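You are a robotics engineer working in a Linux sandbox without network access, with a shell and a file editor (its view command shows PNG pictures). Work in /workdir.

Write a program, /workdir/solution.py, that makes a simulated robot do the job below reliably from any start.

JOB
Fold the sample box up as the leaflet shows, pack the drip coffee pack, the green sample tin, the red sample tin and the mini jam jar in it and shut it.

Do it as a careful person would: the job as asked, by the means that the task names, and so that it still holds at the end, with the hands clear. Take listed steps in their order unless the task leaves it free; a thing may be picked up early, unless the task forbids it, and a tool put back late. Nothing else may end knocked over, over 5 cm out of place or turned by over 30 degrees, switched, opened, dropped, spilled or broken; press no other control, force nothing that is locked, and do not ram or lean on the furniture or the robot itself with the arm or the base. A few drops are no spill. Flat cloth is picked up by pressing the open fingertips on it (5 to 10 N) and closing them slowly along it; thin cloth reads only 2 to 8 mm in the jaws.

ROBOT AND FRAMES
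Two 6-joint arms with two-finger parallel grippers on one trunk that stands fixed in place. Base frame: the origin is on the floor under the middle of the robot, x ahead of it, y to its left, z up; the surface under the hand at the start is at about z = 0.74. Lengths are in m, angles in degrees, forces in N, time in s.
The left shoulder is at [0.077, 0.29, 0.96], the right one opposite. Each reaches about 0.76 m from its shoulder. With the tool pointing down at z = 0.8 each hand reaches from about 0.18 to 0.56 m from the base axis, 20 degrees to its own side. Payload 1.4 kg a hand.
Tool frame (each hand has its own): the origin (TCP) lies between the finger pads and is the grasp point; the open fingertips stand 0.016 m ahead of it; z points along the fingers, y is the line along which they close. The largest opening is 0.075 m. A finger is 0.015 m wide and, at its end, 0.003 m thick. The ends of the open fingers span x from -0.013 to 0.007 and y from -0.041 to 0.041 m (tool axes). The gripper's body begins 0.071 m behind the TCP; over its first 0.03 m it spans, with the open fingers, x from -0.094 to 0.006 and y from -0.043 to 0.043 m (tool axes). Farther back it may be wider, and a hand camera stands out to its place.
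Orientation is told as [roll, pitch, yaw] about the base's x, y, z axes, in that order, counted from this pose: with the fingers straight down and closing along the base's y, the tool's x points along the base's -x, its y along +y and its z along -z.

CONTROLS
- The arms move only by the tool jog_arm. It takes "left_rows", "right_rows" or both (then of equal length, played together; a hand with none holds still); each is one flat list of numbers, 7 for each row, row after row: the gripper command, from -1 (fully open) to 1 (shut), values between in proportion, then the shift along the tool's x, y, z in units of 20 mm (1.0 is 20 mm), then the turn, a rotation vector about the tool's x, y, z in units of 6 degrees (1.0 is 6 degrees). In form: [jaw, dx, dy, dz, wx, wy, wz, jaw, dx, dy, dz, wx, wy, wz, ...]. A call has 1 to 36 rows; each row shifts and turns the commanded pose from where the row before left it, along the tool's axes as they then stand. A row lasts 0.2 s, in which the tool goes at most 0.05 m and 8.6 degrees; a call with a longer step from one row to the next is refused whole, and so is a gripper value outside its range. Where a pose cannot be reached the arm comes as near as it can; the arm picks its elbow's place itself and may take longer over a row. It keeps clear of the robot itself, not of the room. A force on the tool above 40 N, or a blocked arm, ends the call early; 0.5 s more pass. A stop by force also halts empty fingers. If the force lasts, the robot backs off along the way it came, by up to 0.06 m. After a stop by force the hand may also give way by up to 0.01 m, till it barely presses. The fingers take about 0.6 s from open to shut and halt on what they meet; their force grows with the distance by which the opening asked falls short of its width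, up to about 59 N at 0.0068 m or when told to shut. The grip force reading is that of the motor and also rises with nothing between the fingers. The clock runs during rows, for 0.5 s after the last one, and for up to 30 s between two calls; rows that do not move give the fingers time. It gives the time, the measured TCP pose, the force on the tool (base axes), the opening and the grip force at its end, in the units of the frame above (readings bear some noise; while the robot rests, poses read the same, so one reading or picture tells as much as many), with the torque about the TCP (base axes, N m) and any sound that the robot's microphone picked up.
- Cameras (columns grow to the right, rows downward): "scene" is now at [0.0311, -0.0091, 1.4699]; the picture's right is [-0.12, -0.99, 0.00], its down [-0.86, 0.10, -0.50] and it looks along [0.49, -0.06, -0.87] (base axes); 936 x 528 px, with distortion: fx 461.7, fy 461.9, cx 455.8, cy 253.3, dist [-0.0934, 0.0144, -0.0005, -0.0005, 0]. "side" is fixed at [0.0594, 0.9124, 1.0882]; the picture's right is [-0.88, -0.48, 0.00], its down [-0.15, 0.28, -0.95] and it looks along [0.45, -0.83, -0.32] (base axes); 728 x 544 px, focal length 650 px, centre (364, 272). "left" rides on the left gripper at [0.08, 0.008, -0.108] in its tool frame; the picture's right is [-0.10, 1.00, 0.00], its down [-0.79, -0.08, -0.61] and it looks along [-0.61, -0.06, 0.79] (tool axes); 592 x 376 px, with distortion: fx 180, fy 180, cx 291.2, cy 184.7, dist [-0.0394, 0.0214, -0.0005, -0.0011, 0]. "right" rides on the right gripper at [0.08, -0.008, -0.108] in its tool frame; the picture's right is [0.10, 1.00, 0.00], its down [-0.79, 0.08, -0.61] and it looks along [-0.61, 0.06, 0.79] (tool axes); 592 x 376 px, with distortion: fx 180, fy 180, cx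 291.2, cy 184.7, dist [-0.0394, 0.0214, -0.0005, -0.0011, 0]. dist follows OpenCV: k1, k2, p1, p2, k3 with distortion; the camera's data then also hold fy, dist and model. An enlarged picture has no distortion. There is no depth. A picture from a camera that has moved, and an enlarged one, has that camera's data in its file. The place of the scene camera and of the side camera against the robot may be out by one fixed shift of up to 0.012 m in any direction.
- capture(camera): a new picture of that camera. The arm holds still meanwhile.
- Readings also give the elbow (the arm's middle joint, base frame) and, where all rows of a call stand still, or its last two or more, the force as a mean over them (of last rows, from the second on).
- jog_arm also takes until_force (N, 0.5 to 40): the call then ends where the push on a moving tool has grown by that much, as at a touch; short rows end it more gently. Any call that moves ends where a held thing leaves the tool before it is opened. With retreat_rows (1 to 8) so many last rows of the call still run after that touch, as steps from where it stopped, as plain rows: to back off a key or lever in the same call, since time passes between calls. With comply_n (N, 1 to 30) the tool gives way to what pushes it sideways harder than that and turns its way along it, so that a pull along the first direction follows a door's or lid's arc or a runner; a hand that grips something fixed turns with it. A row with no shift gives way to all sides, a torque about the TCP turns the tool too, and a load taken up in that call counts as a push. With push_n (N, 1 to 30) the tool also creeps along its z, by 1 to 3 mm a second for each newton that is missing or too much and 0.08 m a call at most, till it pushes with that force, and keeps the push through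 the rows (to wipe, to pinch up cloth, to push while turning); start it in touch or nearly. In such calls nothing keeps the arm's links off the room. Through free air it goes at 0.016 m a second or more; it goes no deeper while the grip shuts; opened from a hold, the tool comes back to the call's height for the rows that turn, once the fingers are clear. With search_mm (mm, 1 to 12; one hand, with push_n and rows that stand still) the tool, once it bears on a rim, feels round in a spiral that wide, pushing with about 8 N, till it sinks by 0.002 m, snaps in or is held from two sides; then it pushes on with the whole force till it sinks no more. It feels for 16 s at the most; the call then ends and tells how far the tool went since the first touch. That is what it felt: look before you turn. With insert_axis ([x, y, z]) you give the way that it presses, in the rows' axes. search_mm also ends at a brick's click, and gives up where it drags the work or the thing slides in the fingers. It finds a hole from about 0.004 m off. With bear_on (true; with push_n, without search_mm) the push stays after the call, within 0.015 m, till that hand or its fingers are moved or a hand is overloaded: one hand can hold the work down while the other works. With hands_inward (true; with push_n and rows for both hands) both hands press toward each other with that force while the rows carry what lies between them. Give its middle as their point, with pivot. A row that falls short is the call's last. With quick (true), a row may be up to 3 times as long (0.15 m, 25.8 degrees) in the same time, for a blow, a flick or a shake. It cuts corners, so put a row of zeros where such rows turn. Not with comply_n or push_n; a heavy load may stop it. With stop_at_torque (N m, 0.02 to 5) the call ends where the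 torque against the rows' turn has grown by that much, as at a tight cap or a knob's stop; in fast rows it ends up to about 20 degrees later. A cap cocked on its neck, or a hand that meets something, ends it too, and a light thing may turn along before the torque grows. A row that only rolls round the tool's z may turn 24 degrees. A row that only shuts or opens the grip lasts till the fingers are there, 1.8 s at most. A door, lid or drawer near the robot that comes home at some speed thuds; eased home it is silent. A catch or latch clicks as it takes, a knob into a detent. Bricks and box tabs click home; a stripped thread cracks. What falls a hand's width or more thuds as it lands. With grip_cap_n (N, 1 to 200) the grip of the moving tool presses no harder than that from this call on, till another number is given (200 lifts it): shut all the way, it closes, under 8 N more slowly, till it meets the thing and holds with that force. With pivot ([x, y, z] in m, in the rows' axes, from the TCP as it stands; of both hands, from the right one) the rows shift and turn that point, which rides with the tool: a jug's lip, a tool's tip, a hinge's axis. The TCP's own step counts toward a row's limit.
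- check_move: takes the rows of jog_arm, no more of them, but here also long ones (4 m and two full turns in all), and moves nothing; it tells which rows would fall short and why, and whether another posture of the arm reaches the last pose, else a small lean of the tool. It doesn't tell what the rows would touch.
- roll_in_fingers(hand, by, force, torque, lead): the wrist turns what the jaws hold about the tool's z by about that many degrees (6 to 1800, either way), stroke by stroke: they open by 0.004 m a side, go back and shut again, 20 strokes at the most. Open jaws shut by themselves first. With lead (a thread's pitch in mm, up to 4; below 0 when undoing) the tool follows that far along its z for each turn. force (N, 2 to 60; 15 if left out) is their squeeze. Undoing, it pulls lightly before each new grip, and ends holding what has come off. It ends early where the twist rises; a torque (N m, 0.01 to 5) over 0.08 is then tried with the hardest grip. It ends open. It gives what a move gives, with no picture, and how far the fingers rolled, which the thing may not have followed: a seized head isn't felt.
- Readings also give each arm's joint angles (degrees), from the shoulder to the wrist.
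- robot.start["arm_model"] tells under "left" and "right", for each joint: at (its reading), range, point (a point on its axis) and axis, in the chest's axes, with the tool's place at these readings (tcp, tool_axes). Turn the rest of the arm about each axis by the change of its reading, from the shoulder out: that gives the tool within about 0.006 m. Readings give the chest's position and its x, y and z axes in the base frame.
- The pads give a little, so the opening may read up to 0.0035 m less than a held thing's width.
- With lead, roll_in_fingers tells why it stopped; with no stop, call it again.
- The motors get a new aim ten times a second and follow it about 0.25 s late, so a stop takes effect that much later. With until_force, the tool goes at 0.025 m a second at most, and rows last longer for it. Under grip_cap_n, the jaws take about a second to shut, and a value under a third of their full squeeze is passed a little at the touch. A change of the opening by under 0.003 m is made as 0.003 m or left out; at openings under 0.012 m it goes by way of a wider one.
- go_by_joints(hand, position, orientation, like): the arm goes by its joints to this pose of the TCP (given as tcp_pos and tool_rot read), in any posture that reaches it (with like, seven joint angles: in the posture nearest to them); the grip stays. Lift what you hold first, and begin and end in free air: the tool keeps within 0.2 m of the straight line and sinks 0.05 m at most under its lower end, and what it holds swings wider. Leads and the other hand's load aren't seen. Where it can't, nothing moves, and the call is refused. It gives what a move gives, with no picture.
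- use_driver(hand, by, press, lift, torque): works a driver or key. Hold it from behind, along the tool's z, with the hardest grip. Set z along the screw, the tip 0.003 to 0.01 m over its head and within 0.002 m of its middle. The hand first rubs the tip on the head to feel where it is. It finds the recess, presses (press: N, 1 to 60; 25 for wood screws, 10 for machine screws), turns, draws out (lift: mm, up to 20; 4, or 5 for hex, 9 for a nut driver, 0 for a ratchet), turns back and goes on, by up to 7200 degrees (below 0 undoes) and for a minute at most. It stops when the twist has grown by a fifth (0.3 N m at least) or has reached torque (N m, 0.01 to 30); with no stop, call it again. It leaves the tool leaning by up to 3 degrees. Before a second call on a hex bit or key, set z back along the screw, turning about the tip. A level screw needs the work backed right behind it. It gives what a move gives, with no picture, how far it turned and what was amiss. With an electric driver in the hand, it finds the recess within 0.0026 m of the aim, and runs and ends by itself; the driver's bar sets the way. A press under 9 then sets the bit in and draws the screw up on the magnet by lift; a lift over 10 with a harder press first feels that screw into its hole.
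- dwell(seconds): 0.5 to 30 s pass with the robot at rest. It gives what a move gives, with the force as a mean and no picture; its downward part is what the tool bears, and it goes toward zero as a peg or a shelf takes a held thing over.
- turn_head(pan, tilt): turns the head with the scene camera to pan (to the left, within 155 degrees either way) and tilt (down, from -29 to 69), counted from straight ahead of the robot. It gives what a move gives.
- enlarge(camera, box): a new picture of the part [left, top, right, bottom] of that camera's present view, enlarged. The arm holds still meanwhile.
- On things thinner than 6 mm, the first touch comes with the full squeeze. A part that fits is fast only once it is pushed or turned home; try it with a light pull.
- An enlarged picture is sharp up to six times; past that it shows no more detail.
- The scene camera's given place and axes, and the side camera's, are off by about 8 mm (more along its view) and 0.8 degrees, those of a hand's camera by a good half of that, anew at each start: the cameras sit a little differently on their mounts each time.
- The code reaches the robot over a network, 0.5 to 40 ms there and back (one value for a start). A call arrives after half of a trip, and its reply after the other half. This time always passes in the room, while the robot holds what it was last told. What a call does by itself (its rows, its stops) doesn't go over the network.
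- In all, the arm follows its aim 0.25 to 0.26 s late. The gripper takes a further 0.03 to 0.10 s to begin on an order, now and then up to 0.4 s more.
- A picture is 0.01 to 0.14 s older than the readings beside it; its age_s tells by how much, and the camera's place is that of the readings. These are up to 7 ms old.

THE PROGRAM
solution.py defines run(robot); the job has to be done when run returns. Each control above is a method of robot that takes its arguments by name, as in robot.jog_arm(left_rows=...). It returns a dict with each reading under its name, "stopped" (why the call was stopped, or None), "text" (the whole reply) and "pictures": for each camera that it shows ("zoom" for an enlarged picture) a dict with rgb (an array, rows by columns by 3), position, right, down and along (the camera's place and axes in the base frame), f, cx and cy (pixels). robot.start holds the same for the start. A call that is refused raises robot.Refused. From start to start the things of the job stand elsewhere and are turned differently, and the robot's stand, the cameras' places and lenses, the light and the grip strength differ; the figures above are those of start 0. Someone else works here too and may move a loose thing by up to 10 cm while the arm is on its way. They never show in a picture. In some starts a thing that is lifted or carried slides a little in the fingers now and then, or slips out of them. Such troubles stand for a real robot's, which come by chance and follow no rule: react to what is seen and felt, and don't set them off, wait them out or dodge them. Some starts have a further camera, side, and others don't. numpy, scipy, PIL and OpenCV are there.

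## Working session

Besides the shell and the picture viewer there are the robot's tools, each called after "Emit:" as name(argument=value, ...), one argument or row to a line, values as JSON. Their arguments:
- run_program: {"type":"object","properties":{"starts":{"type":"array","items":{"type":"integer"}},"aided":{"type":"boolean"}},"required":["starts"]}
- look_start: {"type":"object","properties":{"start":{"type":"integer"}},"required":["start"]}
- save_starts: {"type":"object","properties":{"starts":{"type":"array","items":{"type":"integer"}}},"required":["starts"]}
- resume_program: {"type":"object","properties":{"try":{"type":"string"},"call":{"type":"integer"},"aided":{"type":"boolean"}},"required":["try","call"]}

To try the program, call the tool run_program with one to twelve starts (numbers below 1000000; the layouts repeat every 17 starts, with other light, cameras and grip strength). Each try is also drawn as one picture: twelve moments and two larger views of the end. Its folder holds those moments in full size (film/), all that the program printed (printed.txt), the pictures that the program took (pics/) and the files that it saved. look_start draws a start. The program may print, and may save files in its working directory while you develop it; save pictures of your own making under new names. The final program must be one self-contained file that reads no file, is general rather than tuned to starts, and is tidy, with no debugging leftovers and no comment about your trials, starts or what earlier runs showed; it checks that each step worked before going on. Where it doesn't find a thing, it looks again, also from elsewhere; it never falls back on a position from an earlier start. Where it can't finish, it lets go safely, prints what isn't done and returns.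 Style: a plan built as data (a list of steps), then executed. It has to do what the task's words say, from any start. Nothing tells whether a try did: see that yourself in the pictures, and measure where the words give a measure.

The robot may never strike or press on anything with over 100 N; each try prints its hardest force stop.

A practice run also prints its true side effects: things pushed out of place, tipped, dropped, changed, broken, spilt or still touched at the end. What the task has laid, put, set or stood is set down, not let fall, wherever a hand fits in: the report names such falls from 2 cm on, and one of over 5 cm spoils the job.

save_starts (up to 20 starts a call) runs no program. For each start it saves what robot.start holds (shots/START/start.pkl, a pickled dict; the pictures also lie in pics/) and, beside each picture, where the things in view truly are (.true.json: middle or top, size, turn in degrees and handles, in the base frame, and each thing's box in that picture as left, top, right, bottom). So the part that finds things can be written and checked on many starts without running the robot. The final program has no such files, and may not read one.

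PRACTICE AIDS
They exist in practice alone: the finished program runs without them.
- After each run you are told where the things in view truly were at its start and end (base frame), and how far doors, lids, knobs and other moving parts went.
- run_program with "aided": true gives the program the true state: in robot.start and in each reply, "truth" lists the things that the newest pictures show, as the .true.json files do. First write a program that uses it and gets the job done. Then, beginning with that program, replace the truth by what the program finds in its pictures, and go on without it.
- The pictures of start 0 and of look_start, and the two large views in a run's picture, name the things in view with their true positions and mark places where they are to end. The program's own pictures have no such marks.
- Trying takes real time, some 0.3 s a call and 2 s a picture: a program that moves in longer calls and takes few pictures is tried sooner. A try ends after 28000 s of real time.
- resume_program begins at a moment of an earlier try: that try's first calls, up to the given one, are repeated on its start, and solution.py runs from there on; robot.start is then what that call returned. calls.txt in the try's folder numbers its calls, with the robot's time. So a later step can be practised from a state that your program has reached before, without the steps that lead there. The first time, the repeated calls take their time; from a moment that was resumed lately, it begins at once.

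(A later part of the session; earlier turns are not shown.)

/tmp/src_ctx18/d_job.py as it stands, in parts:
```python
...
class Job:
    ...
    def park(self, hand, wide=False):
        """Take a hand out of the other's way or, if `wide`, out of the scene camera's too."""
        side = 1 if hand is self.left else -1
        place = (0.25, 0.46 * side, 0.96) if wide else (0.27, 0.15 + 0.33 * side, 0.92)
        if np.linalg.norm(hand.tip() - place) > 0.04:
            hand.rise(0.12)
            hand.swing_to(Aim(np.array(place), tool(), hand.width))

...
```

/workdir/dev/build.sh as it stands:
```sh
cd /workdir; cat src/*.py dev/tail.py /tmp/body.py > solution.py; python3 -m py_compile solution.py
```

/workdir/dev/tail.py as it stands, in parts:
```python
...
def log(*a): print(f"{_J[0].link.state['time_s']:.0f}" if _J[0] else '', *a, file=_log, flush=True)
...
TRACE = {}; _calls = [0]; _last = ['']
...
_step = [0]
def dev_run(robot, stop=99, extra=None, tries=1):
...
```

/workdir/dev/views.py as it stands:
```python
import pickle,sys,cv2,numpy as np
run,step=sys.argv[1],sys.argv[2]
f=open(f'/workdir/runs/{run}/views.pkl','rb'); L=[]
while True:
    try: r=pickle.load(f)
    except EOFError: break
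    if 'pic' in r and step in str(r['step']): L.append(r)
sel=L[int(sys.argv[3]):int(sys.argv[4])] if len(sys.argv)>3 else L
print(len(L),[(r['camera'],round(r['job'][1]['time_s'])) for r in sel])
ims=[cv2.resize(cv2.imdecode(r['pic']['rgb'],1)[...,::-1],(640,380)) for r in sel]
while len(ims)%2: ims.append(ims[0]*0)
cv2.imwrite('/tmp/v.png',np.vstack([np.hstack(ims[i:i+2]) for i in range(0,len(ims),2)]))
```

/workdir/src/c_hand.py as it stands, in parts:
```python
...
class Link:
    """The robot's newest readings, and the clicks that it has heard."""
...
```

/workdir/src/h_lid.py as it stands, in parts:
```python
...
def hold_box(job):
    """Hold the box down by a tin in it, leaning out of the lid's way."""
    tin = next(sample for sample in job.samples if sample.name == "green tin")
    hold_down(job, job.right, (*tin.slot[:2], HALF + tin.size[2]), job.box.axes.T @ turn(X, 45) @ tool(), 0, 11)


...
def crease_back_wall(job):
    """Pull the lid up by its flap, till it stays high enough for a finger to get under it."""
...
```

```bash
cd /workdir; cat src/a_model.py src/c_hand.py
```

```text
"""Fold the sample box as its leaflet shows, pack the four samples and shut it.

The box is an articulated model that is fitted to the pictures before and after each
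step.  The soft arms are first calibrated against the flat blank; they then press by
being commanded beyond the work, as far as the joints' stiffness asks for.

Box frame: origin in the middle of the base, x from the left to the right side wall,
y from the front wall to the lid.  Lengths are in m and angles in degrees unless noted.
"""
from contextlib import suppress
from dataclasses import dataclass, field, replace
from functools import partial

import cv2
import numpy as np
from scipy.ndimage import map_coordinates
from scipy.optimize import least_squares
from scipy.spatial.transform import Rotation

X, Y, Z = np.eye(3)
NONE = np.zeros(3)
HANDS = ("left", "right")
TABLE = 0.74        # height of the table top
HALF = 0.0015       # half the card's thickness
TIP = 0.016         # from the TCP to the fingertips
OPEN = 0.075        # widest opening of the jaws


class Trouble(Exception):
    """A step cannot go on as planned."""


# --------------------------------------------------------------------------- geometry

def turn(axis, degrees):
    """Rotation matrix about a unit axis."""
    return cv2.Rodrigues(np.radians(degrees) * np.asarray(axis, float))[0]


def twist(vector):
    """Rotation matrix of a rotation vector in radians."""
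    return cv2.Rodrigues(np.asarray(vector, float))[0]


def between(first, second):
    """Rotation vector (radians, axes of `first`) from one orientation to another."""
    return Rotation.from_matrix(first.T @ second).as_rotvec()


def tool(roll=0, pitch=0, yaw=0):
    """Tool axes for the robot's roll, pitch and yaw."""
    return turn(Z, yaw) @ turn(Y, pitch) @ turn(X, roll) @ np.diag([-1.0, 1, -1])


def angles_of(axes):
    return Rotation.from_matrix(axes @ np.diag([-1.0, 1, -1])).as_euler("xyz", degrees=True)


def cos(degrees):
    return np.cos(np.radians(degrees))


def sin(degrees):
    return np.sin(np.radians(degrees))


def ray(degrees):
    return np.array([cos(degrees), sin(degrees)])


def unit(vectors):
    return vectors / (np.linalg.norm(vectors, axis=-1, keepdims=True) + 1e-12)


def dot(a, b):
    return (a * b).sum(-1)


# ---------------------------------------------------------------------------- the box

class Panel:
    """A convex piece of the flat blank, hinged to its parent (given in mm)."""

    def __init__(self, parent, hinge, outward, outline):
        self.parent = parent
        self.hinge = np.r_[hinge, 0] / 1000
        self.outward = np.r_[outward, 0.0]
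        self.axis = np.cross(self.outward, Z)
        self.outline = np.c_[outline, np.zeros(len(outline))] / 1000
        self.middle = self.outline.mean(0)
        self.sides = np.roll(self.outline, -1, 0) - self.outline
        normals = unit(np.cross(self.sides, Z))
        self.normals = normals * np.sign(dot(normals, self.outline - self.middle))[:, None]
        self.limits = dot(self.normals, self.outline)

    def holds(self, points):
        """Which points of the flat blank lie on this panel."""
        return (points @ self.normals.T <= self.limits).all(-1)


def blank():
    """The panels of the blank, parents first."""
    def across(parent, near, far, width, end=None):
        end = end or width
        return Panel(parent, (0, near), (0, np.sign(near)),
                     [(-width, near), (width, near), (end, far), (-end, far)])

    panels = {"base": Panel(None, (0, 0), (0, 1), [(-86.5, -79), (86.5, -79), (86.5, 79), (-86.5, 79)]),
              "front wall": across("base", -79, -129.4, 88),
              "wall top": across("front wall", -129.4, -136, 84.4),
              "inner wall": across("wall top", -136, -183.3, 84.4, 81.1),
              "back wall": across("base", 79, 129.5, 88),
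              "lid": across("back wall", 129.5, 277.8, 82.6),
              "flap": across("lid", 277.8, 319.5, 77, 65.5)}
    wall = np.array([(86.5, -76), (137, -76), (137, 76), (86.5, 76)])
    ear = np.array([(90, 76), (135.1, 76), (135.1, 114.2), (125.3, 134.3), (90, 134.3)])
    wing = np.array([(81.5, 136.3), (90.2, 138), (99, 143), (106.4, 151.9), (115.1, 165),
                     (124.2, 181.7), (124.2, 254.6), (81.5, 271)])
    for side, s in (("right", 1), ("left", -1)):
        panels[side + " wall"] = Panel("base", (86.5 * s, 0), (s, 0), wall * (s, 1))
        panels[side + " wing"] = Panel("lid", (81.5 * s, 205), (s, 0), wing * (s, 1))
        for end, e in (("back", 1), ("front", -1)):
            panels[f"{side} {end} ear"] = Panel(side + " wall", (112 * s, 76 * e), (0, e), ear * (s, e))
    return panels


PANELS = blank()
NAMES = list(PANELS)


def carried_by(name):
    """The panel and all that hang from it."""
    return [name] + [n for child, p in PANELS.items() if p.parent == name for n in carried_by(child)]


def length_of(name):
    """How far a panel, with all that hang from it, reaches out from its crease."""
    panel = PANELS[name]
    return max(((PANELS[n].outline - panel.hinge) @ panel.outward).max() for n in carried_by(name))


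def rim_points(step=0.005):
    """Points along every panel's outline: panel index, place, outward normal."""
    index, places, normals = [], [], []
    for i, panel in enumerate(PANELS.values()):
        for corner, side, normal in zip(panel.outline, panel.sides, panel.normals):
            length = np.linalg.norm(side)
            for s in np.linspace(0.004, length - 0.004, int(length / step)) * (length > 0.009):
                index.append(i)
                places.append(corner + side * s / length)
                normals.append(normal)
    return np.array(index), np.array(places), np.array(normals)


def face_points(step=0.01):
    """Points spread over every panel's face: panel index, place."""
    grid = np.stack(np.meshgrid(np.arange(-0.135, 0.14, step), np.arange(-0.185, 0.32, step), [0.0]), -1)
    grid = grid.reshape(-1, 3)
    inner = [grid[(grid @ p.normals.T < p.limits - 0.004).all(1)] for p in PANELS.values()]
    return np.repeat(np.arange(len(inner)), [len(g) for g in inner]), np.vstack(inner)


RIM = rim_points()
FACES = face_points()


class Box:
    """Where the box lies and how far each crease is folded."""

    def __init__(self, place, yaw, angle=None):
        self.centre = np.r_[place[:2], TABLE + HALF]
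        self.yaw = yaw
        self.angle = dict(angle or dict.fromkeys(NAMES, 0.0))

    def copy(self):
        return Box(self.centre, self.yaw, self.angle)

    @property
    def axes(self):
        return turn(Z, self.yaw)

    def near(self, other, distance, degrees):
        return np.linalg.norm(self.centre - other.centre) < distance and abs(self.yaw - other.yaw) < degrees

    def at(self, x, y, z=0.0):
        return self.centre + self.axes @ [x, y, z]

    def of(self, points):
        return (points - self.centre) @ self.axes

    def contains(self, point):
        return np.abs(self.of(point)[:2]).max() < 0.08

    def frames(self):
        """Rotation and shift of each panel, from the flat blank to the base frame."""
        found = {"base": (self.axes, self.centre)}
        for name in NAMES[1:]:
            panel = PANELS[name]
            axes, shift = found[panel.parent]
            fold = turn(panel.axis, self.angle[name])
            found[name] = axes @ fold, shift + axes @ (panel.hinge - fold @ panel.hinge)
        return np.array([f[0] for f in found.values()]), np.array([f[1] for f in found.values()])

    def outlines(self):
        return [p.outline @ axes.T + shift for p, axes, shift in zip(PANELS.values(), *self.frames())]


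def first_hit(frames, eye, points, skip):
    """For the rays from `eye` through `points`: how far behind each point the nearest
    panel other than `skip` lies (inf for none), and that panel's index."""
    rays = points - eye
    far = np.linalg.norm(rays, axis=1)
    depth = np.full((len(NAMES), len(points)), np.inf)
    for i, (panel, axes, shift) in enumerate(zip(PANELS.values(), *frames)):
        start, way = (eye - shift) @ axes, rays @ axes
        share = -start[2] / np.where(np.abs(way[:, 2]) < 1e-9, 1e-9, way[:, 2])
        hit = (share > 0) & (skip != i) & panel.holds(start + share[:, None] * way)
        depth[i, hit] = (share[hit] - 1) * far[hit]
    return depth.min(0), depth.argmin(0)



class Plane:
    """The upright plane across a crease: u runs outward from the crease, z upward."""

    def __init__(self, box, name, along=0.0):
        panel = PANELS[name]
        self.origin = box.at(*(panel.hinge + along * np.abs(panel.axis)))
        self.out = box.axes @ panel.outward
        self.outer = int(panel.outward.sum())     # the finger on the outer side
        if name == "right wall" and box.yaw < -42:  # beyond the wrist's range the hand turns round
            self.outer = -self.outer

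    def way(self, u, z):
        return u * self.out + z * Z

    def at(self, u, z):
        return self.origin + self.way(u, z)

    def of(self, point):
        return np.array([self.out, Z]) @ (point - self.origin)

    def axes(self, roll, lean=0):
        """Tool axes for closing in the plane; roll lifts the outer finger, lean tips the hand sideways."""
        across = self.outer * self.out
        return turn(np.cross(self.out, Z), roll) @ np.c_[np.cross(Z, across), across, -Z] @ turn(Y, lean)

# --------------------------------------------------------------------------- the arms

JOINTS = [0, 1, 3, 4, 5, 6]                             # the third reading is a dummy
STIFFNESS = np.array([80, 80, 80, 10, 10, 10.0])        # of the joint servos, N m / rad
FLEX = np.array([0.03, 0.03, 0.03, 0.55, 0.55, 0.55])   # unseen by the encoders, degrees / N m
MASSES = np.array([1.47, 0.98, 0.47, 0.4, 0.75])        # links and gripper, kg
SPARE = np.array([2, 2, 18, 2, 2, 2])                   # of each joint's range, degrees
DECK = (0.2, 0.865)                                     # the hands stay ahead of or above the robot's deck
BULK = np.array([(0.08, 0, -0.108)] + [(x, y, -0.071) for x in (0.006, -0.094) for y in (-0.043, 0.043)])


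@dataclass
class Aim:
    """Where a fingertip is to be and what it is to exert there.

    `finger` is -1 or 1 for the finger on that side of the tool's y, 0 for between them.
    `squeeze` asks the jaws for that much less than `width`."""
    tip: np.ndarray
    axes: np.ndarray
    width: float = OPEN
    finger: int = 0
    force: np.ndarray = field(default_factory=NONE.copy)
    torque: np.ndarray = field(default_factory=NONE.copy)
    squeeze: float = 0.0
    rows: int = 1

    @property
    def tcp(self):
        return self.tip - self.axes @ [0, self.finger * self.width / 2, TIP]

    @property
    def jaw(self):
        return float(np.clip(1 - 2 * (self.width - self.squeeze) / OPEN, -1, 1))

    def but(self, **changes):
        return replace(self, **changes)

    def near(self, other):
        return np.linalg.norm(self.tip - other.tip) < 0.03 and np.linalg.norm(between(self.axes, other.axes)) < 0.5

    def raised(self, height):
        """The same pose higher up, and exerting nothing."""
        return Aim(self.tip + height * Z, self.axes, self.width, self.finger, squeeze=self.squeeze)


class Arm:
    """Kinematics of one arm, with the errors that calibration finds."""

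    def __init__(self, start, name):
        model = start["arm_model"][name]
        self.home, self.range = np.array(model["at"])[JOINTS], np.array(model["range"])[JOINTS]
        self.points = np.array(model["point"])[JOINTS] + start["chest position"]
        self.spindles = unit(np.array(model["axis"])[JOINTS])
        self.tcp = np.array(model["tcp"]) + start["chest position"]
        self.tool = Rotation.from_matrix(np.array(model["tool_axes"]).T).as_matrix()
        self.offsets, self.shift = np.zeros(6), np.zeros(3)

    def from_shoulder(self, point):
        """The level way from the shoulder to a point."""
        return (point - self.points[0] - self.shift) * [1, 1, 0]

    def forward(self, joints):
        """TCP, tool axes, and a point on and the direction of each joint's axis."""
        axes, shift, points, spindles = np.eye(3), np.zeros(3), [], []
        for point, spindle, angle in zip(self.points, self.spindles, joints - self.home):
            points.append(axes @ point + shift)
            spindles.append(axes @ spindle)
            rotation = turn(spindle, angle)
            axes, shift = axes @ rotation, shift + axes @ (point - rotation @ point)
        return axes @ self.tcp + shift, axes @ self.tool, np.array(points), np.array(spindles)

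    def inverse(self, tcp, axes, joints):
        """Joint angles near the given ones for a pose, and by how far they miss it."""
        for _ in range(60):
            place, now, points, spindles = self.forward(joints)
            error = np.r_[tcp - place, 0.2 * now @ between(now, axes)]
            if np.linalg.norm(error) < 5e-5:
                break
            jacobian = np.r_[np.cross(spindles, place - points).T, 0.2 * spindles.T]
            step = np.degrees(np.linalg.solve(jacobian.T @ jacobian + 2e-5 * np.eye(6), jacobian.T @ error))
            joints = np.clip(joints + step * min(1, 25 / np.abs(step).max()), *self.range.T)
        return joints, np.linalg.norm(error)

    def loads(self, joints, aim=None):
        """Torques on the joints from the arm's weight, and those that an aim's push needs."""
        tcp, axes, points, spindles = self.forward(joints)
        centres = np.array([(points[1] + points[2]) / 2, (points[2] + points[3]) / 2, points[4], points[5],
                            tcp + axes @ [-0.03, 0, -0.09]])
        beyond = np.arange(5) >= np.arange(6)[:, None] - 1
        weight = -9.81 * (np.cross(spindles[:, None], centres - points[:, None])[..., 2] * beyond) @ MASSES
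        if aim is None:
            return weight, np.zeros(6)
        contact = tcp + axes @ [0, aim.finger * aim.width / 2, TIP]
        return weight, np.cross(spindles, contact - points) @ aim.force + spindles @ aim.torque

    def command(self, aim, joints):
        """Joint command for an aim, the true joint angles there, and the miss."""
        joints, miss = self.inverse(aim.tcp - self.shift, aim.axes, joints)
        weight, push = self.loads(joints, aim)
        return joints - self.offsets - FLEX * (weight - push) + np.degrees(push / STIFFNESS), joints, miss

    def true_pose(self, joints, aim=None):
        weight, push = self.loads(joints, aim)
        tcp, axes, _, _ = self.forward(joints + self.offsets + FLEX * (weight - push))
        return tcp + self.shift, axes


class Hand:
    """Moves one arm by aims and takes its camera's pictures."""

    def __init__(self, link, name):
        self.link, self.name = link, name
        self.arm = Arm(link.state, name)
        self.mount = np.zeros(6)
        self.table = None
        self.aim = None
        self.trim = np.zeros(6)
        self.target = self.reading
        self.adrift = True

    @property
    def reading(self):
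        return np.array(self.link.state[self.name + "_tcp_pos"]), tool(*self.link.state[self.name + "_tool_rot"])

    @property
    def joints(self):
        return np.array(self.link.state[self.name + "_joint angles"])[JOINTS]

    @property
    def width(self):
        return min(self.link.state[self.name + "_opening"], OPEN)

    @property
    def axes(self):
        return self.arm.true_pose(self.joints, self.aim)[1]

    def tip(self, finger=0):
        tcp, axes = self.arm.true_pose(self.joints, self.aim)
        return tcp + axes @ [0, finger * self.width / 2, TIP]

    def here(self, **changes):
        """An aim at the present pose."""
        return Aim(self.tip(), self.axes, self.width).but(**changes)

    def solve(self, aim, joints=None):
        """Joint command and true joint angles for an aim, or None where it is out of reach."""
        for seed in (self.joints if joints is None else joints, np.array([0, 60, 60, 40, 90, 0.0])):
            command, found, miss = self.arm.command(aim, seed)
            if miss < 0.003:
                return command, found
        return None

    def can(self, *aims):
        """Whether the arm has room for these aims, within its joints' range and clear of its deck."""
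        for aim in aims:
            solved = self.solve(aim)
            if solved is None or (np.abs(solved[0] - self.arm.range.mean(1)) > np.ptp(self.arm.range, axis=1) / 2 - SPARE).any():
                return False
            tcp, axes, _, _ = self.arm.forward(solved[0])
            x, _, z = (tcp + BULK @ axes.T).T
            if ((x < DECK[0]) & (z < DECK[1])).any():
                return False
        return True

    def drawn_in(self, aim):
        """An aim in free air, moved toward the shoulder if it lies too far out."""
        outward = unit(self.arm.from_shoulder(aim.tip))
        nearer = (aim.but(tip=aim.tip - pull * outward) for pull in np.arange(0, 0.1, 0.012))
        return next(filter(self.can, nearer), aim)

    def bearable(self, aim, limit=0.09):
        """The aim with no more force than a command within `limit` of it gives."""
        solved = self.solve(aim)
        lead = np.linalg.norm(self.arm.forward(solved[0])[0] - self.arm.forward(solved[1] - self.arm.offsets)[0]) if solved else 0
        share = limit / max(lead, limit)
        return aim.but(force=share * aim.force, torque=share * aim.torque)

    def move(self, *aims, step=0.03, swing=7, rest=1, grip=None):
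        """Go through the aims in straight lines; tells whether the arm ran to the end."""
        rows, joints, (tcp, axes) = [], self.joints, self.target
        for aim in aims:
            solved = self.solve(aim, joints)
            if solved is None:
                raise Trouble(f"the {self.name} hand cannot reach {aim.tip.round(3).tolist()}")
            joints = solved[1]
            goal, goal_axes, _, _ = self.arm.forward(solved[0] + self.trim)
            spin = between(axes, goal_axes)
            count = max(aim.rows, int(np.ceil(max(np.linalg.norm(goal - tcp) / step,
                                                  np.degrees(np.linalg.norm(spin)) / swing))))
            for _ in range(count):
                rows.append([aim.jaw, *(axes.T @ (goal - tcp) / count / 0.02), *(np.degrees(spin) / count / 6)])
                axes = axes @ twist(spin / count)
            tcp = goal
        rows += [[aims[-1].jaw] + [0] * 6] * rest
        self.aim, self.target = aims[-1], (tcp, axes)
        options = {} if grip is None else {"grip_cap_n": grip}
        for first in range(0, len(rows), 36):
            flat = [float(value) for row in rows[first:first + 36] for value in row]
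            reply = self.link.call("jog_arm", **{self.name + "_rows": flat}, **options)
            if reply["stopped"] or any("out of reach" in key for key in reply):
                self.aim, self.target, self.adrift = self.aim.raised(0), self.reading, True
                self.trim = np.zeros(6)
                return False
        return True

    def insist(self, *aims, **options):
        """Move, and after a stop go on to the last aim."""
        return self.move(*aims, **options) or self.move(aims[-1], **options)

    def swing_to(self, aim):
        """Go by the joints through free air; the grip stays."""
        solved = self.solve(aim)
        if solved is None:
            raise Trouble(f"the {self.name} hand cannot reach {aim.tip.round(3).tolist()}")
        tcp, axes, _, _ = self.arm.forward(solved[0])
        self.trim = np.zeros(6)
        try:
            reply = self.link.call("go_by_joints", hand=self.name, position=tcp.tolist(),
                                   orientation=angles_of(axes).tolist(), like=np.insert(solved[0], 2, 0).tolist())
        except self.link.robot.Refused:
            self.insist(aim)
            return
        self.aim, self.adrift = aim, bool(reply["stopped"])
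        self.target = self.reading if self.adrift else (tcp, axes)

    def rise(self, height):
        """Go straight up, if the fingertips are lower than this above the table."""
        self.trim = np.zeros(6)
        lack = TABLE + height - min(self.tip(-1)[2], self.tip(1)[2])
        for share in (1, 0.8, 0.6):
            aim = self.here(tip=self.tip() + share * lack * Z)
            if lack > 0.006 and self.solve(aim):
                self.insist(aim, rest=0)
                return

    def let_go(self, height=0.07):
        """Stop pressing and go straight up."""
        self.insist(self.aim.raised(0), self.aim.raised(0.03), self.drawn_in(self.aim.raised(height)), rest=0)

    def travel(self, aim, height=0.085):
        """Go to an aim in free air, over the box."""
        if not aim.near(self.here(tip=np.r_[self.tip(aim.finger)[:2], aim.tip[2]])):
            self.rise(height)
            self.swing_to(self.drawn_in(aim.raised(max(0, TABLE + height - aim.tip[2]))))
        elif self.adrift:
            self.swing_to(self.here())
        self.trim = np.zeros(6)
        self.insist(aim)

    def follow(self, aims, offset=NONE, tolerance=0.004, most=0.03, tries=3, grip=None):
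        """Go through aims under load, carrying along an offset that makes up for the arm's lag."""
        for aim in aims:
            for _ in range(tries):
                self.insist(aim.but(tip=aim.tip + offset), rest=0, step=0.02, grip=grip)
                error = aim.tip - self.tip(aim.finger)
                offset = np.clip(offset + 0.85 * error, -most, most)
                if np.linalg.norm(error) < tolerance:
                    break
        return offset

    def settle(self, tolerance=0.002):
        """Trim the joint command until the arm stands at its aim in spite of friction."""
        for _ in range(3):
            if np.linalg.norm(self.arm.true_pose(self.joints, self.aim)[0] - self.aim.tcp) < tolerance:
                break
            self.trim = self.trim + 0.7 * (self.solve(self.aim)[0] - self.joints)
            self.move(self.aim.but(rows=1))

    def camera_pose(self, joints, mounted, aim=None):
        """True place and axes of the camera, from its nominal pose in the tool frame."""
        tcp, axes = self.arm.true_pose(joints, aim)
        return tcp + axes @ (mounted[0] + self.mount[:3]), axes @ twist(self.mount[3:]) @ mounted[1]

    def parts(self, tcp, axes):
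        """Corner points of the two fingers and of the body's front at a pose."""
        finger = np.array([(7, 0, 16), (-13, 0, 16), (7, 3, 16), (7, 16, -25), (7, 21, -52), (7, 0, -60),
                           (-60, 0, -35), (-80, 0, -70)]) / 1000 + self.width / 2 * Y
        body = np.array([(7, 42, -56), (10, 40, -82), (10, 30, -125)]) / 1000
        return [tcp + part @ axes.T for part in (finger, finger * [1, -1, 1], np.r_[body, body * [1, -1, 1]])]

    def solids(self):
        """Corner points of solids that cover the whole arm."""
        tcp, axes = self.arm.true_pose(self.joints, self.aim)
        _, _, joints, spindles = self.arm.forward(self.joints + self.arm.offsets)
        _, shoulder, elbow, pitch, yaw, _ = joints + self.arm.shift
        crook = elbow + 0.3 * turn(spindles[2], -60) @ (pitch - elbow)
        wrist, camera = tcp + np.array([(0, 0, -0.11), BULK[0]]) @ axes.T
        limbs = [(shoulder, elbow, 0.05), (elbow, crook, 0.05), (crook, pitch, 0.04), (pitch, yaw, 0.055),
                 (yaw, wrist, 0.045), (wrist, camera, 0.022)]
        ball = unit(np.stack(np.meshgrid(*[(-1, 0, 1)] * 3), -1).reshape(-1, 3))
        rail = np.stack(np.meshgrid((-0.045, 0.02), (-0.066, 0.066), (-0.06, -0.1)), -1).reshape(-1, 3)
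        return self.parts(tcp, axes) + [tcp + rail @ axes.T] + [np.r_[a + r * ball, b + r * ball] for a, b, r in limbs]

    def look(self, hidden=()):
        """A picture of the hand's camera, with the gripper and the `hidden` solids left out."""
        view = View(self.link.picture(self.name), self.table)
        tcp, axes = self.reading
        for part in self.parts(tcp, axes):
            view.hide(part)
        view.joints, view.mounted = self.joints, (axes.T @ (view.eye - tcp), axes.T @ view.axes)
        view.eye, view.axes = self.camera_pose(view.joints, view.mounted, self.aim)
        for part in hidden:
            view.hide(part)
        self.table = view.classify().table
        return view

    def calibrate(self, views):
        """Find the joint offsets, the base's shift and the camera's mount from fitted views."""
        spread = np.r_[[3.0] * 6, 0.015, 0.015, 0.005, [0.005] * 3, [0.01] * 3]

        def misfit(values):
            self.arm.offsets, self.arm.shift, self.mount = np.split(values * spread, [6, 9])
            errors = []
            for view in views:
                eye, axes = self.camera_pose(view.joints, view.mounted)
                tip = view.mounted[1].T @ (TIP * Z - view.mounted[0])
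                errors += [(view.eye + view.axes @ tip - eye - axes @ tip) / 0.001, between(axes, view.axes) / 0.005]
            return np.r_[np.ravel(errors), values]

        start = np.r_[self.arm.offsets, self.arm.shift, self.mount] / spread
        errors = misfit(least_squares(misfit, start, loss="soft_l1").x)[:-len(spread)]
        return 0.001 * np.linalg.norm(errors.reshape(-1, 2, 3)[:, 0], axis=1)


class Link:
    """The robot's newest readings, and the clicks that it has heard."""

    def __init__(self, robot):
        self.robot, self.state, self.clicks = robot, dict(robot.start), 0

    def call(self, control, **arguments):
        reply = getattr(self.robot, control)(**arguments)
        self.state.update(reply)
        self.clicks += sum(line.count("click") for line in reply["text"].split("\n") if line.startswith("heard"))
        return reply

    def picture(self, camera):
        return self.robot.capture(camera=camera)["pictures"][camera]

    def wait(self, seconds):
        self.call("dwell", seconds=seconds)
```

```bash
cd /workdir; cat src/d_job.py; sed -n '/== 23/,$p' runs/145_start53/log.txt | cut -c1-260 | head -60; sed -n '/== 23/,$p' runs/145_start19/log.txt | cut -c1-260 | head -30
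```

```text
# ------------------------------------------------------------------ looking at the work

class Job:
    """The robot, and what is known about the things before it."""

    def __init__(self, robot):
        self.link = Link(robot)
        self.left, self.right = self.hands = [Hand(self.link, name) for name in HANDS]
        self.box = Box((0.4, 0.15), 0)
        self.samples = samples()
        self.head_error = (NONE, NONE)
        self.table = self.room = self.pan = self.station = None

    def park(self, hand, wide=False):
        """Take a hand out of the other's way or, if `wide`, out of the scene camera's too."""
        side = 1 if hand is self.left else -1
        place = (0.25, 0.46 * side, 0.96) if wide else (0.27, 0.15 + 0.33 * side, 0.92)
        if np.linalg.norm(hand.tip() - place) > 0.04:
            hand.rise(0.12)
            hand.swing_to(Aim(np.array(place), tool(), hand.width))

    def clear_hands(self):
        """Stop pressing, let go, draw the fingers back and take both hands away."""
        for hand in self.hands:
            with suppress(Trouble, self.link.robot.Refused):
                hand.trim = np.zeros(6)
                free = hand.here(width=min(OPEN, hand.width + 0.02), rows=4)
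                hand.insist(free, hand.drawn_in(free.but(tip=free.tip - 0.04 * free.axes[:, 2] + 0.02 * Z)))
            with suppress(Trouble, self.link.robot.Refused):
                self.park(hand, wide=True)

    def overview(self):
        """A picture of the scene camera, whose own error is taken out."""
        view = View(self.link.picture("scene"), self.table)
        view.nudge(*self.head_error)
        view.sway = (0.004, 0.2)
        for solid in self.left.solids() + self.right.solids():
            view.hide(solid, 2)
        self.table = view.classify().table
        return view

    def look(self, hand):
        """A picture of one hand's camera, with the other hand left out."""
        return hand.look((self.right if hand is self.left else self.left).solids())

    def stand_back(self):
        """A picture of the scene camera with both hands out of its way."""
        for hand in self.hands:
            self.park(hand, wide=True)
        return self.overview()

    def watch(self, hand, pose, unsure=()):
        """Bring a hand to the aim `pose(box)` and measure the box and the `unsure` creases from there."""
        for attempt in range(4):
            aim = pose(self.box)
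            hand.travel(hand.drawn_in(aim.raised(0.02 * (attempt % 2))))
            found = fit_box([self.overview(), self.look(hand)], self.box, unsure)
            if found:
                self.box = found
                if aim.near(pose(found)):
                    return
            elif attempt:
                self.park(hand, wide=True)
                self.box = fit_box([self.overview()], self.box, unsure) or self.box
        raise Trouble("the box is lost from sight")


def find_blank(job):
    """Find the flat blank; its place in the scene picture fixes the common frame."""
    for job.pan in (8, 25, -8):
        job.link.call("turn_head", pan=job.pan, tilt=62)
        view = job.stand_back()
        eye, axes = view.eye, view.axes
        search_box(view, job.box, range(-180, 180, 4))
        view.sway = (0.008, 0.8)
        (share,), (count,) = refine([view], job.box, (11, 7, 3, 3))
        if share > 0.7 and count > 120:
            job.head_error = (view.eye - eye, axes @ between(axes, view.axes))
            job.room = Room(view)
            return
    raise Trouble("the flat box is not to be seen")


def calibrate(job, side):
    """Calibrate one arm by pictures of the flat blank from several postures."""
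    hand = getattr(job, side)
    y = job.box.centre[1]
    if hand is job.left:
        y = np.clip(y, 0.08, 0.25)
        poses = [(0.40, y + 0.05, tool(0, -10, 0)), (0.39, y + 0.12, tool(30, -15, 0)),
                 (0.39, y - 0.04, tool(-35, -15, 0)), (0.37, y + 0.12, tool(0, -10, 80)),
                 (0.36, y, turn(Y, 25) @ tool(0, -10, -90)), (0.44, y + 0.08, turn(Y, -30) @ tool(0, 0, -90)),
                 (0.38, y + 0.15, tool(0, -5, -60))]
    else:
        y = np.clip(y - 0.13, -0.1, 0.08)
        poses = [(0.39, y, tool(0, -20, 15)), (0.38, y, turn(X, 45) @ tool(0, -28, 0)),
                 (0.37, y - 0.05, turn(X, -15) @ tool(0, -22, 0)), (0.36, y + 0.04, tool(0, -35, 90)),
                 (0.34, y, turn(Y, -20) @ tool(0, -25, 90)), (0.36, y - 0.03, tool(10, -10, -45)),
                 (0.40, y, tool(20, -25, 45))]
    seen, good = [], []
    hand.arm.offsets, hand.arm.shift, hand.mount = np.zeros(6), np.zeros(3), np.zeros(6)
    for x, y, axes in poses:
        aim = Aim(np.array([x, y, TABLE + 0.115]), axes, 0.04)
        if not hand.can(aim):
            continue
        hand.swing_to(aim)
        hand.move(aim)
        seen.append(hand.look())
        good = [view for view in seen if place_camera(hand, view, job.box, len(good))]
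        if good:
            errors = hand.calibrate(good)
    found = fit_box([job.stand_back()], job.box, ())
    if found and not found.near(job.box, 0.005, 1.5):
        job.box = found
        raise Trouble("the blank has been moved")
    if len(good) < 4 or np.median(errors) > 0.003:
        raise Trouble(f"the {side} arm could not be calibrated")


def place_camera(hand, view, box, known):
    """Fit a view's camera to the blank, from the pose that `known` earlier views foretell."""
    doubt = 4.0 if known < 2 else 1.5
    view.sway, tries = (0.004 * doubt, doubt), []
    for spin in np.radians(doubt) * np.vstack([NONE, np.eye(3), -np.eye(3)]):
        view.eye, view.axes = hand.camera_pose(view.joints, view.mounted)
        view.nudge(NONE, spin)
        (share,), (count,) = refine([view], box.copy(), (34, 22, 14, 8, 4, 2, 2), slide=1e-5)
        tries.append((count, share, view.eye, view.axes))
    count, share, view.eye, view.axes = max(tries, key=lambda t: t[0])
    return share > 0.7 and count > 50

1082 == 23 shut the lid (call 864, real 1194) [0.375 0.074 y-6 t0 L=89 R=91 LFe=90 RFe=90 LBe=91 RBe=96 F=90 T=80 I=99 Fl=63 LW=91 RW=85]
1091   fit [-2.3 -1.4] 0 err [-14.1  -1. ] 0.5 RBe=87/96 (0.1s)
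1100   fit [1.6 1.2] 0 err [-12.5   0.2] 0.6 B=1/0 Lid=-0/-0 RBe=87/96 (0.9s)
1124   fit [-2.8  1.1] 0 err [-15.3   1.3] 0.7 B=28/0 Lid=-2/10 RBe=87/96 (0.8s)
1151   fit FAILED [0.379 0.025 y-2 t0 L=89 R=91 LFe=90 RFe=90 LBe=94 RBe=96 F=90 T=80 I=99 B=91 Lid=32 Fl=52 LW=91 RW=82]
1154   fit [  5.5 -50.4] 3 err [-13.8  -0.1] 0.0 Lid=96/31 Fl=70/52 RBe=87/96 (2.5s)
1159   fit [ 0.3 -1.4] -0 err [-13.5  -1.5] -0.2 Lid=96/31 Fl=70/52 RBe=87/96 LFe=83/90 (2.5s)
1167   fit FAILED [0.396 -0.061 y7 t0 L=89 R=90 LFe=90 RFe=90 LBe=94 RBe=96 F=90 T=80 I=99 B=46 Lid=19 Fl=52 LW=91 RW=82]
1167 FAILED Trouble('the lid does not stay shut') [('shut_lid', 1961)] [0.396 -0.061 y7 t0 L=89 R=90 LFe=90 RFe=90 LBe=94 RBe=96 F=90 T=80 I=99 B=46 Lid=19 Fl=52 LW=91 RW=82]
1170 == 13 lay the lid flat (call 920, real 1309) [0.396 -0.061 y7 t0 L=89 R=90 LFe=90 RFe=90 LBe=94 RBe=96 F=90 T=80 I=99 B=46 Lid=19 Fl=52 LW=91 RW=82]
1174   fit FAILED [0.396 -0.061 y7 t0 L=89 R=90 LFe=90 RFe=90 LBe=94 RBe=96 F=90 T=80 I=99 B=46 Lid=19 Fl=52 LW=91 RW=82]
1178   fit FAILED [0.396 -0.061 y7 t0 L=89 R=90 LFe=90 RFe=90 LBe=94 RBe=96 F=90 T=80 I=99 B=46 Lid=19 Fl=52 LW=91 RW=82]
1182   fit FAILED [0.396 -0.061 y7 t0 L=89 R=90 LFe=90 RFe=90 LBe=94 RBe=96 F=90 T=80 I=99 B=46 Lid=19 Fl=52 LW=91 RW=82]
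1186   fit FAILED [0.396 -0.061 y7 t0 L=89 R=90 LFe=90 RFe=90 LBe=94 RBe=96 F=90 T=80 I=99 B=46 Lid=19 Fl=52 LW=91 RW=82]
1190   fit FAILED [0.396 -0.061 y7 t0 L=89 R=90 LFe=90 RFe=90 LBe=94 RBe=96 F=90 T=80 I=99 B=46 Lid=19 Fl=52 LW=91 RW=82]
1194   fit FAILED [0.396 -0.061 y7 t0 L=89 R=90 LFe=90 RFe=90 LBe=94 RBe=96 F=90 T=80 I=99 B=46 Lid=19 Fl=52 LW=91 RW=82]
1198   fit FAILED [0.396 -0.061 y7 t0 L=89 R=90 LFe=90 RFe=90 LBe=94 RBe=96 F=90 T=80 I=99 B=46 Lid=19 Fl=52 LW=91 RW=82]
1198 FAILED Trouble('the box is lost from sight') [('lay_lid_flat', 1837), ('look_at_lid', 1822), ('watch', 1032)] [0.396 -0.061 y7 t0 L=89 R=90 LFe=90 RFe=90 LBe=94 RBe=96 F=90 T=80 I=99 B=46 Lid=19 Fl=52 LW=91 RW=82]
1202    !! row 6 (row 6: joint 4 at its end (1 is at the shoulder) clear_hands
1202    !! row 1 (row 1: joint 4 at its end (1 is at the shoulder) clear_hands
1206 == 13 lay the lid flat (call 949, real 1347) [0.396 -0.061 y7 t0 L=89 R=90 LFe=90 RFe=90 LBe=94 RBe=96 F=90 T=80 I=99 B=46 Lid=19 Fl=52 LW=91 RW=82]
1211   fit FAILED [0.396 -0.061 y7 t0 L=89 R=90 LFe=90 RFe=90 LBe=94 RBe=96 F=90 T=80 I=99 B=46 Lid=19 Fl=52 LW=91 RW=82]
1214   fit FAILED [0.396 -0.061 y7 t0 L=89 R=90 LFe=90 RFe=90 LBe=94 RBe=96 F=90 T=80 I=99 B=46 Lid=19 Fl=52 LW=91 RW=82]
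1219   fit [ 15.9 -87.7] 9 err [-14.7  -3.2] -0.1 B=87/46 Lid=89/19 Fl=70/52 RBe=87/96 LFe=83/90 (1.4s)
1223   fit FAILED [0.396 -0.061 y7 t0 L=89 R=90 LFe=90 RFe=90 LBe=94 RBe=96 F=90 T=80 I=99 B=46 Lid=19 Fl=52 LW=91 RW=82]
1227   fit [ 1.1 -1.5] -0 err [-13.5  -4.7] -0.1 B=85/46 Lid=91/19 Fl=70/52 RBe=87/96 LFe=83/90 (1.3s)
1230   fit FAILED [0.396 -0.061 y7 t0 L=89 R=90 LFe=90 RFe=90 LBe=94 RBe=96 F=90 T=80 I=99 B=46 Lid=19 Fl=52 LW=91 RW=82]
1235   fit [-0.   0.1] 0 err [-13.6  -4.7] -0.1 B=85/46 Lid=91/19 Fl=70/52 RBe=87/96 (1.3s)
1235 FAILED Trouble('the box is lost from sight') [('lay_lid_flat', 1837), ('look_at_lid', 1822), ('watch', 1032)] [0.396 -0.061 y7 t0 L=89 R=90 LFe=90 RFe=90 LBe=94 RBe=96 F=90 T=80 I=99 B=46 Lid=19 Fl=52 LW=91 RW=82]
1240 == 13 lay the lid flat (call 976, real 1384) [0.396 -0.061 y7 t0 L=89 R=90 LFe=90 RFe=90 LBe=94 RBe=96 F=90 T=80 I=99 B=46 Lid=19 Fl=52 LW=91 RW=82]
1243   fit FAILED [0.396 -0.061 y7 t0 L=89 R=90 LFe=90 RFe=90 LBe=94 RBe=96 F=90 T=80 I=99 B=46 Lid=19 Fl=52 LW=91 RW=82]
1247   fit FAILED [0.396 -0.061 y7 t0 L=89 R=90 LFe=90 RFe=90 LBe=94 RBe=96 F=90 T=80 I=99 B=46 Lid=19 Fl=52 LW=91 RW=82]
1251   fit [ 0.5 -0.5] 0 err [-13.   -5.2] -0.1 B=85/46 Lid=91/19 Fl=70/52 RBe=87/96 (1.5s)
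1255   fit FAILED [0.396 -0.061 y7 t0 L=89 R=90 LFe=90 RFe=90 LBe=94 RBe=96 F=90 T=80 I=99 B=46 Lid=19 Fl=52 LW=91 RW=82]
1260   fit [-0.2 -0.2] -0 err [-13.3  -5.4] -0.1 B=84/46 Lid=91/19 Fl=70/52 RBe=87/96 (1.5s)
1264   fit FAILED [0.396 -0.061 y7 t0 L=89 R=90 LFe=90 RFe=90 LBe=94 RBe=96 F=90 T=80 I=99 B=46 Lid=19 Fl=52 LW=91 RW=82]
1268   fit [0.1 0.1] -0 err [-13.2  -5.3] -0.1 B=84/46 Lid=91/19 Fl=70/52 RBe=87/96 (1.8s)
1268 FAILED Trouble('the box is lost from sight') [('lay_lid_flat', 1837), ('look_at_lid', 1822), ('watch', 1032)] [0.396 -0.061 y7 t0 L=89 R=90 LFe=90 RFe=90 LBe=94 RBe=96 F=90 T=80 I=99 B=46 Lid=19 Fl=52 LW=91 RW=82]
1255 == 23 shut the lid (call 1012, real 1374) [0.372 0.076 y-7 t0 L=89 R=90 LFe=90 RFe=90 LBe=91 RBe=93 F=90 T=81 I=98 Fl=63 LW=84 RW=84]
1263   fit [-1.4  0.4] -0 err [-15.8  -8.2] 1.2  (0.1s)
1271   fit [1.5 1.9] 0 err [-14.3  -6.2] 1.2 B=0/0 Lid=0/-0 (0.8s)
1295   fit [-2.2  3.8] 1 err [-15.5  -3.4] 0.9 B=26/0 Lid=-0/10 (0.9s)
1324   fit [ 15.1 -33.5] 0 err [-16.4  -6.9] 1.4 Lid=41/41 Fl=47/52 (1.5s)
1328   fit [ 1.3 -1.7] -0 err [-15.1  -8.6] 1.3 Lid=42/41 Fl=41/52 (0.7s)
1334   fit FAILED [0.397 -0.006 y1 t0 L=89 R=89 LFe=90 RFe=90 LBe=93 RBe=94 F=90 T=81 I=98 B=46 Lid=20 Fl=52 LW=84 RW=76]
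1334 FAILED Trouble('the lid does not stay shut') [('shut_lid', 1961)] [0.397 -0.006 y1 t0 L=89 R=89 LFe=90 RFe=90 LBe=93 RBe=94 F=90 T=81 I=98 B=46 Lid=20 Fl=52 LW=84 RW=76]
1338 == 13 lay the lid flat (call 1069, real 1480) [0.397 -0.006 y1 t0 L=89 R=89 LFe=90 RFe=90 LBe=93 RBe=94 F=90 T=81 I=98 B=46 Lid=20 Fl=52 LW=84 RW=76]
1341   fit FAILED [0.397 -0.006 y1 t0 L=89 R=89 LFe=90 RFe=90 LBe=93 RBe=94 F=90 T=81 I=98 B=46 Lid=20 Fl=52 LW=84 RW=76]
1345   fit [ 11.8 -55.2] 6 err [-13.3 -10.8] 0.1 B=42/46 Lid=25/20 (1.6s)
1348   fit [-1.1  2.2] 0 err [-14.4  -8.6] 0.4 I=104/98 B=44/46 Lid=22/20 (0.8s)
1368   fit [-0.3  2.9] 0 err [-14.7  -5.7] 0.6 I=105/98 B=1/2 Lid=5/4 (0.8s)
1368 == 14 set the box for packing (call 1091, real 1510) [0.397 -0.006 y1 t0 L=89 R=89 LFe=90 RFe=90 LBe=93 RBe=94 F=90 T=81 I=98 B=2 Lid=4 Fl=52 LW=84 RW=76]
1368    !! refused go_by_joints it found no way there; nothing moved
1373    !! row 17 (row 17: the arm would meet the other arm swing_to
1375   fit [ 2.6 -2.5] -0 err [-12.1  -8.2] 0.4 I=105/98 (0.1s)
1388   fit [ 5.6 -7.3] -1 err [ -8.2 -11. ] 1.0 I=106/98 (0.1s)
1399   fit [ 1.7 -3.6] 0 err [ -8.1 -11.4] 0.9 I=106/98 (0.1s)
1399 == 15 check the back ears (call 1115, real 1541) [0.379 0.072 y-7 t0 L=89 R=90 LFe=90 RFe=90 LBe=93 RBe=94 F=90 T=81 I=98 B=2 Lid=4 Fl=52 LW=84 RW=76]
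1402   fit [-5.4  6.2] 0 err [-13.5  -5.2] 1.0 I=106/98 RBe=96/94 LBe=96/93 (0.6s)
1402 == 16 fold the flap up (call 1120, real 1544) [0.379 0.072 y-7 t0 L=89 R=90 LFe=90 RFe=90 LBe=93 RBe=94 F=90 T=81 I=98 B=2 Lid=4 Fl=52 LW=84 RW=76]
1405   fit [-2.1 -0.8] 0 err [-15.7  -6. ] 1.0 I=105/98 Fl=52/52 (0.4s)
1405 == 17 fold the right wing up (call 1124, real 1547) [0.379 0.072 y-7 t0 L=89 R=90 LFe=90 RFe=90 LBe=93 RBe=94 F=90 T=81 I=98 B=2 Lid=4 Fl=52 LW=84 RW=76]
1409   fit [ 6.2 -1.4] -0 err [-9.5 -7.4] 0.9 I=105/98 RW=74/76 (0.4s)
1418    !! stopped in row 7 (left hand): the arm was blocked (hand on something outside) stroke
1429   fit [-1.2  0.8] 2 err [-9.6 -5.6] 0.7 I=105/98 RW=80/84 (0.4s)
1449   fit [-1.1 -1.1] 1 err [-9.8 -5.7] 1.4 I=106/98 RW=91/88 (0.4s)
1449 == 18 fold the left wing up (call 1151, real 1601) [0.377 0.070 y-5 t0 L=89 R=90 LFe=90 RFe=90 LBe=93 RBe=94 F=90 T=81 I=98 Lid=4 Fl=52 LW=84 RW=88]
1452   fit [-6.4 -0.2] -0 err [-16.1  -6. ] 1.2 I=106/98 LW=84/84 (0.4s)
```

```bash
cd /workdir; cat > /tmp/body.py <<'E'
TRACE['shut the lid']=('B Lid Fl',[0,1,2])
def extra(J):
    J.park(J.right); hold_box(J)
    log('joints', J.left.joints, J.left.arm.offsets, J.left.arm.shift*1000)
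    _f = Link.call
    def c(self, control, **kw):
        r = _f(self, control, **kw); log('        j', J.left.joints, [k for k in r if 'reach' in k], r['left_wrist_force']); return r
    Link.call = c
    _step[0]='shut the lid'
    log(crease_back_wall(J))
def run(robot): dev_run(robot, stop=23, extra=extra)
E
sh dev/build.sh; python3 dev/views.py 145_start53 "shut the lid" 2 6
```

```text
13 [('scene', 1100), ('left', 1100), ('scene', 1124), ('left', 1124)]
```

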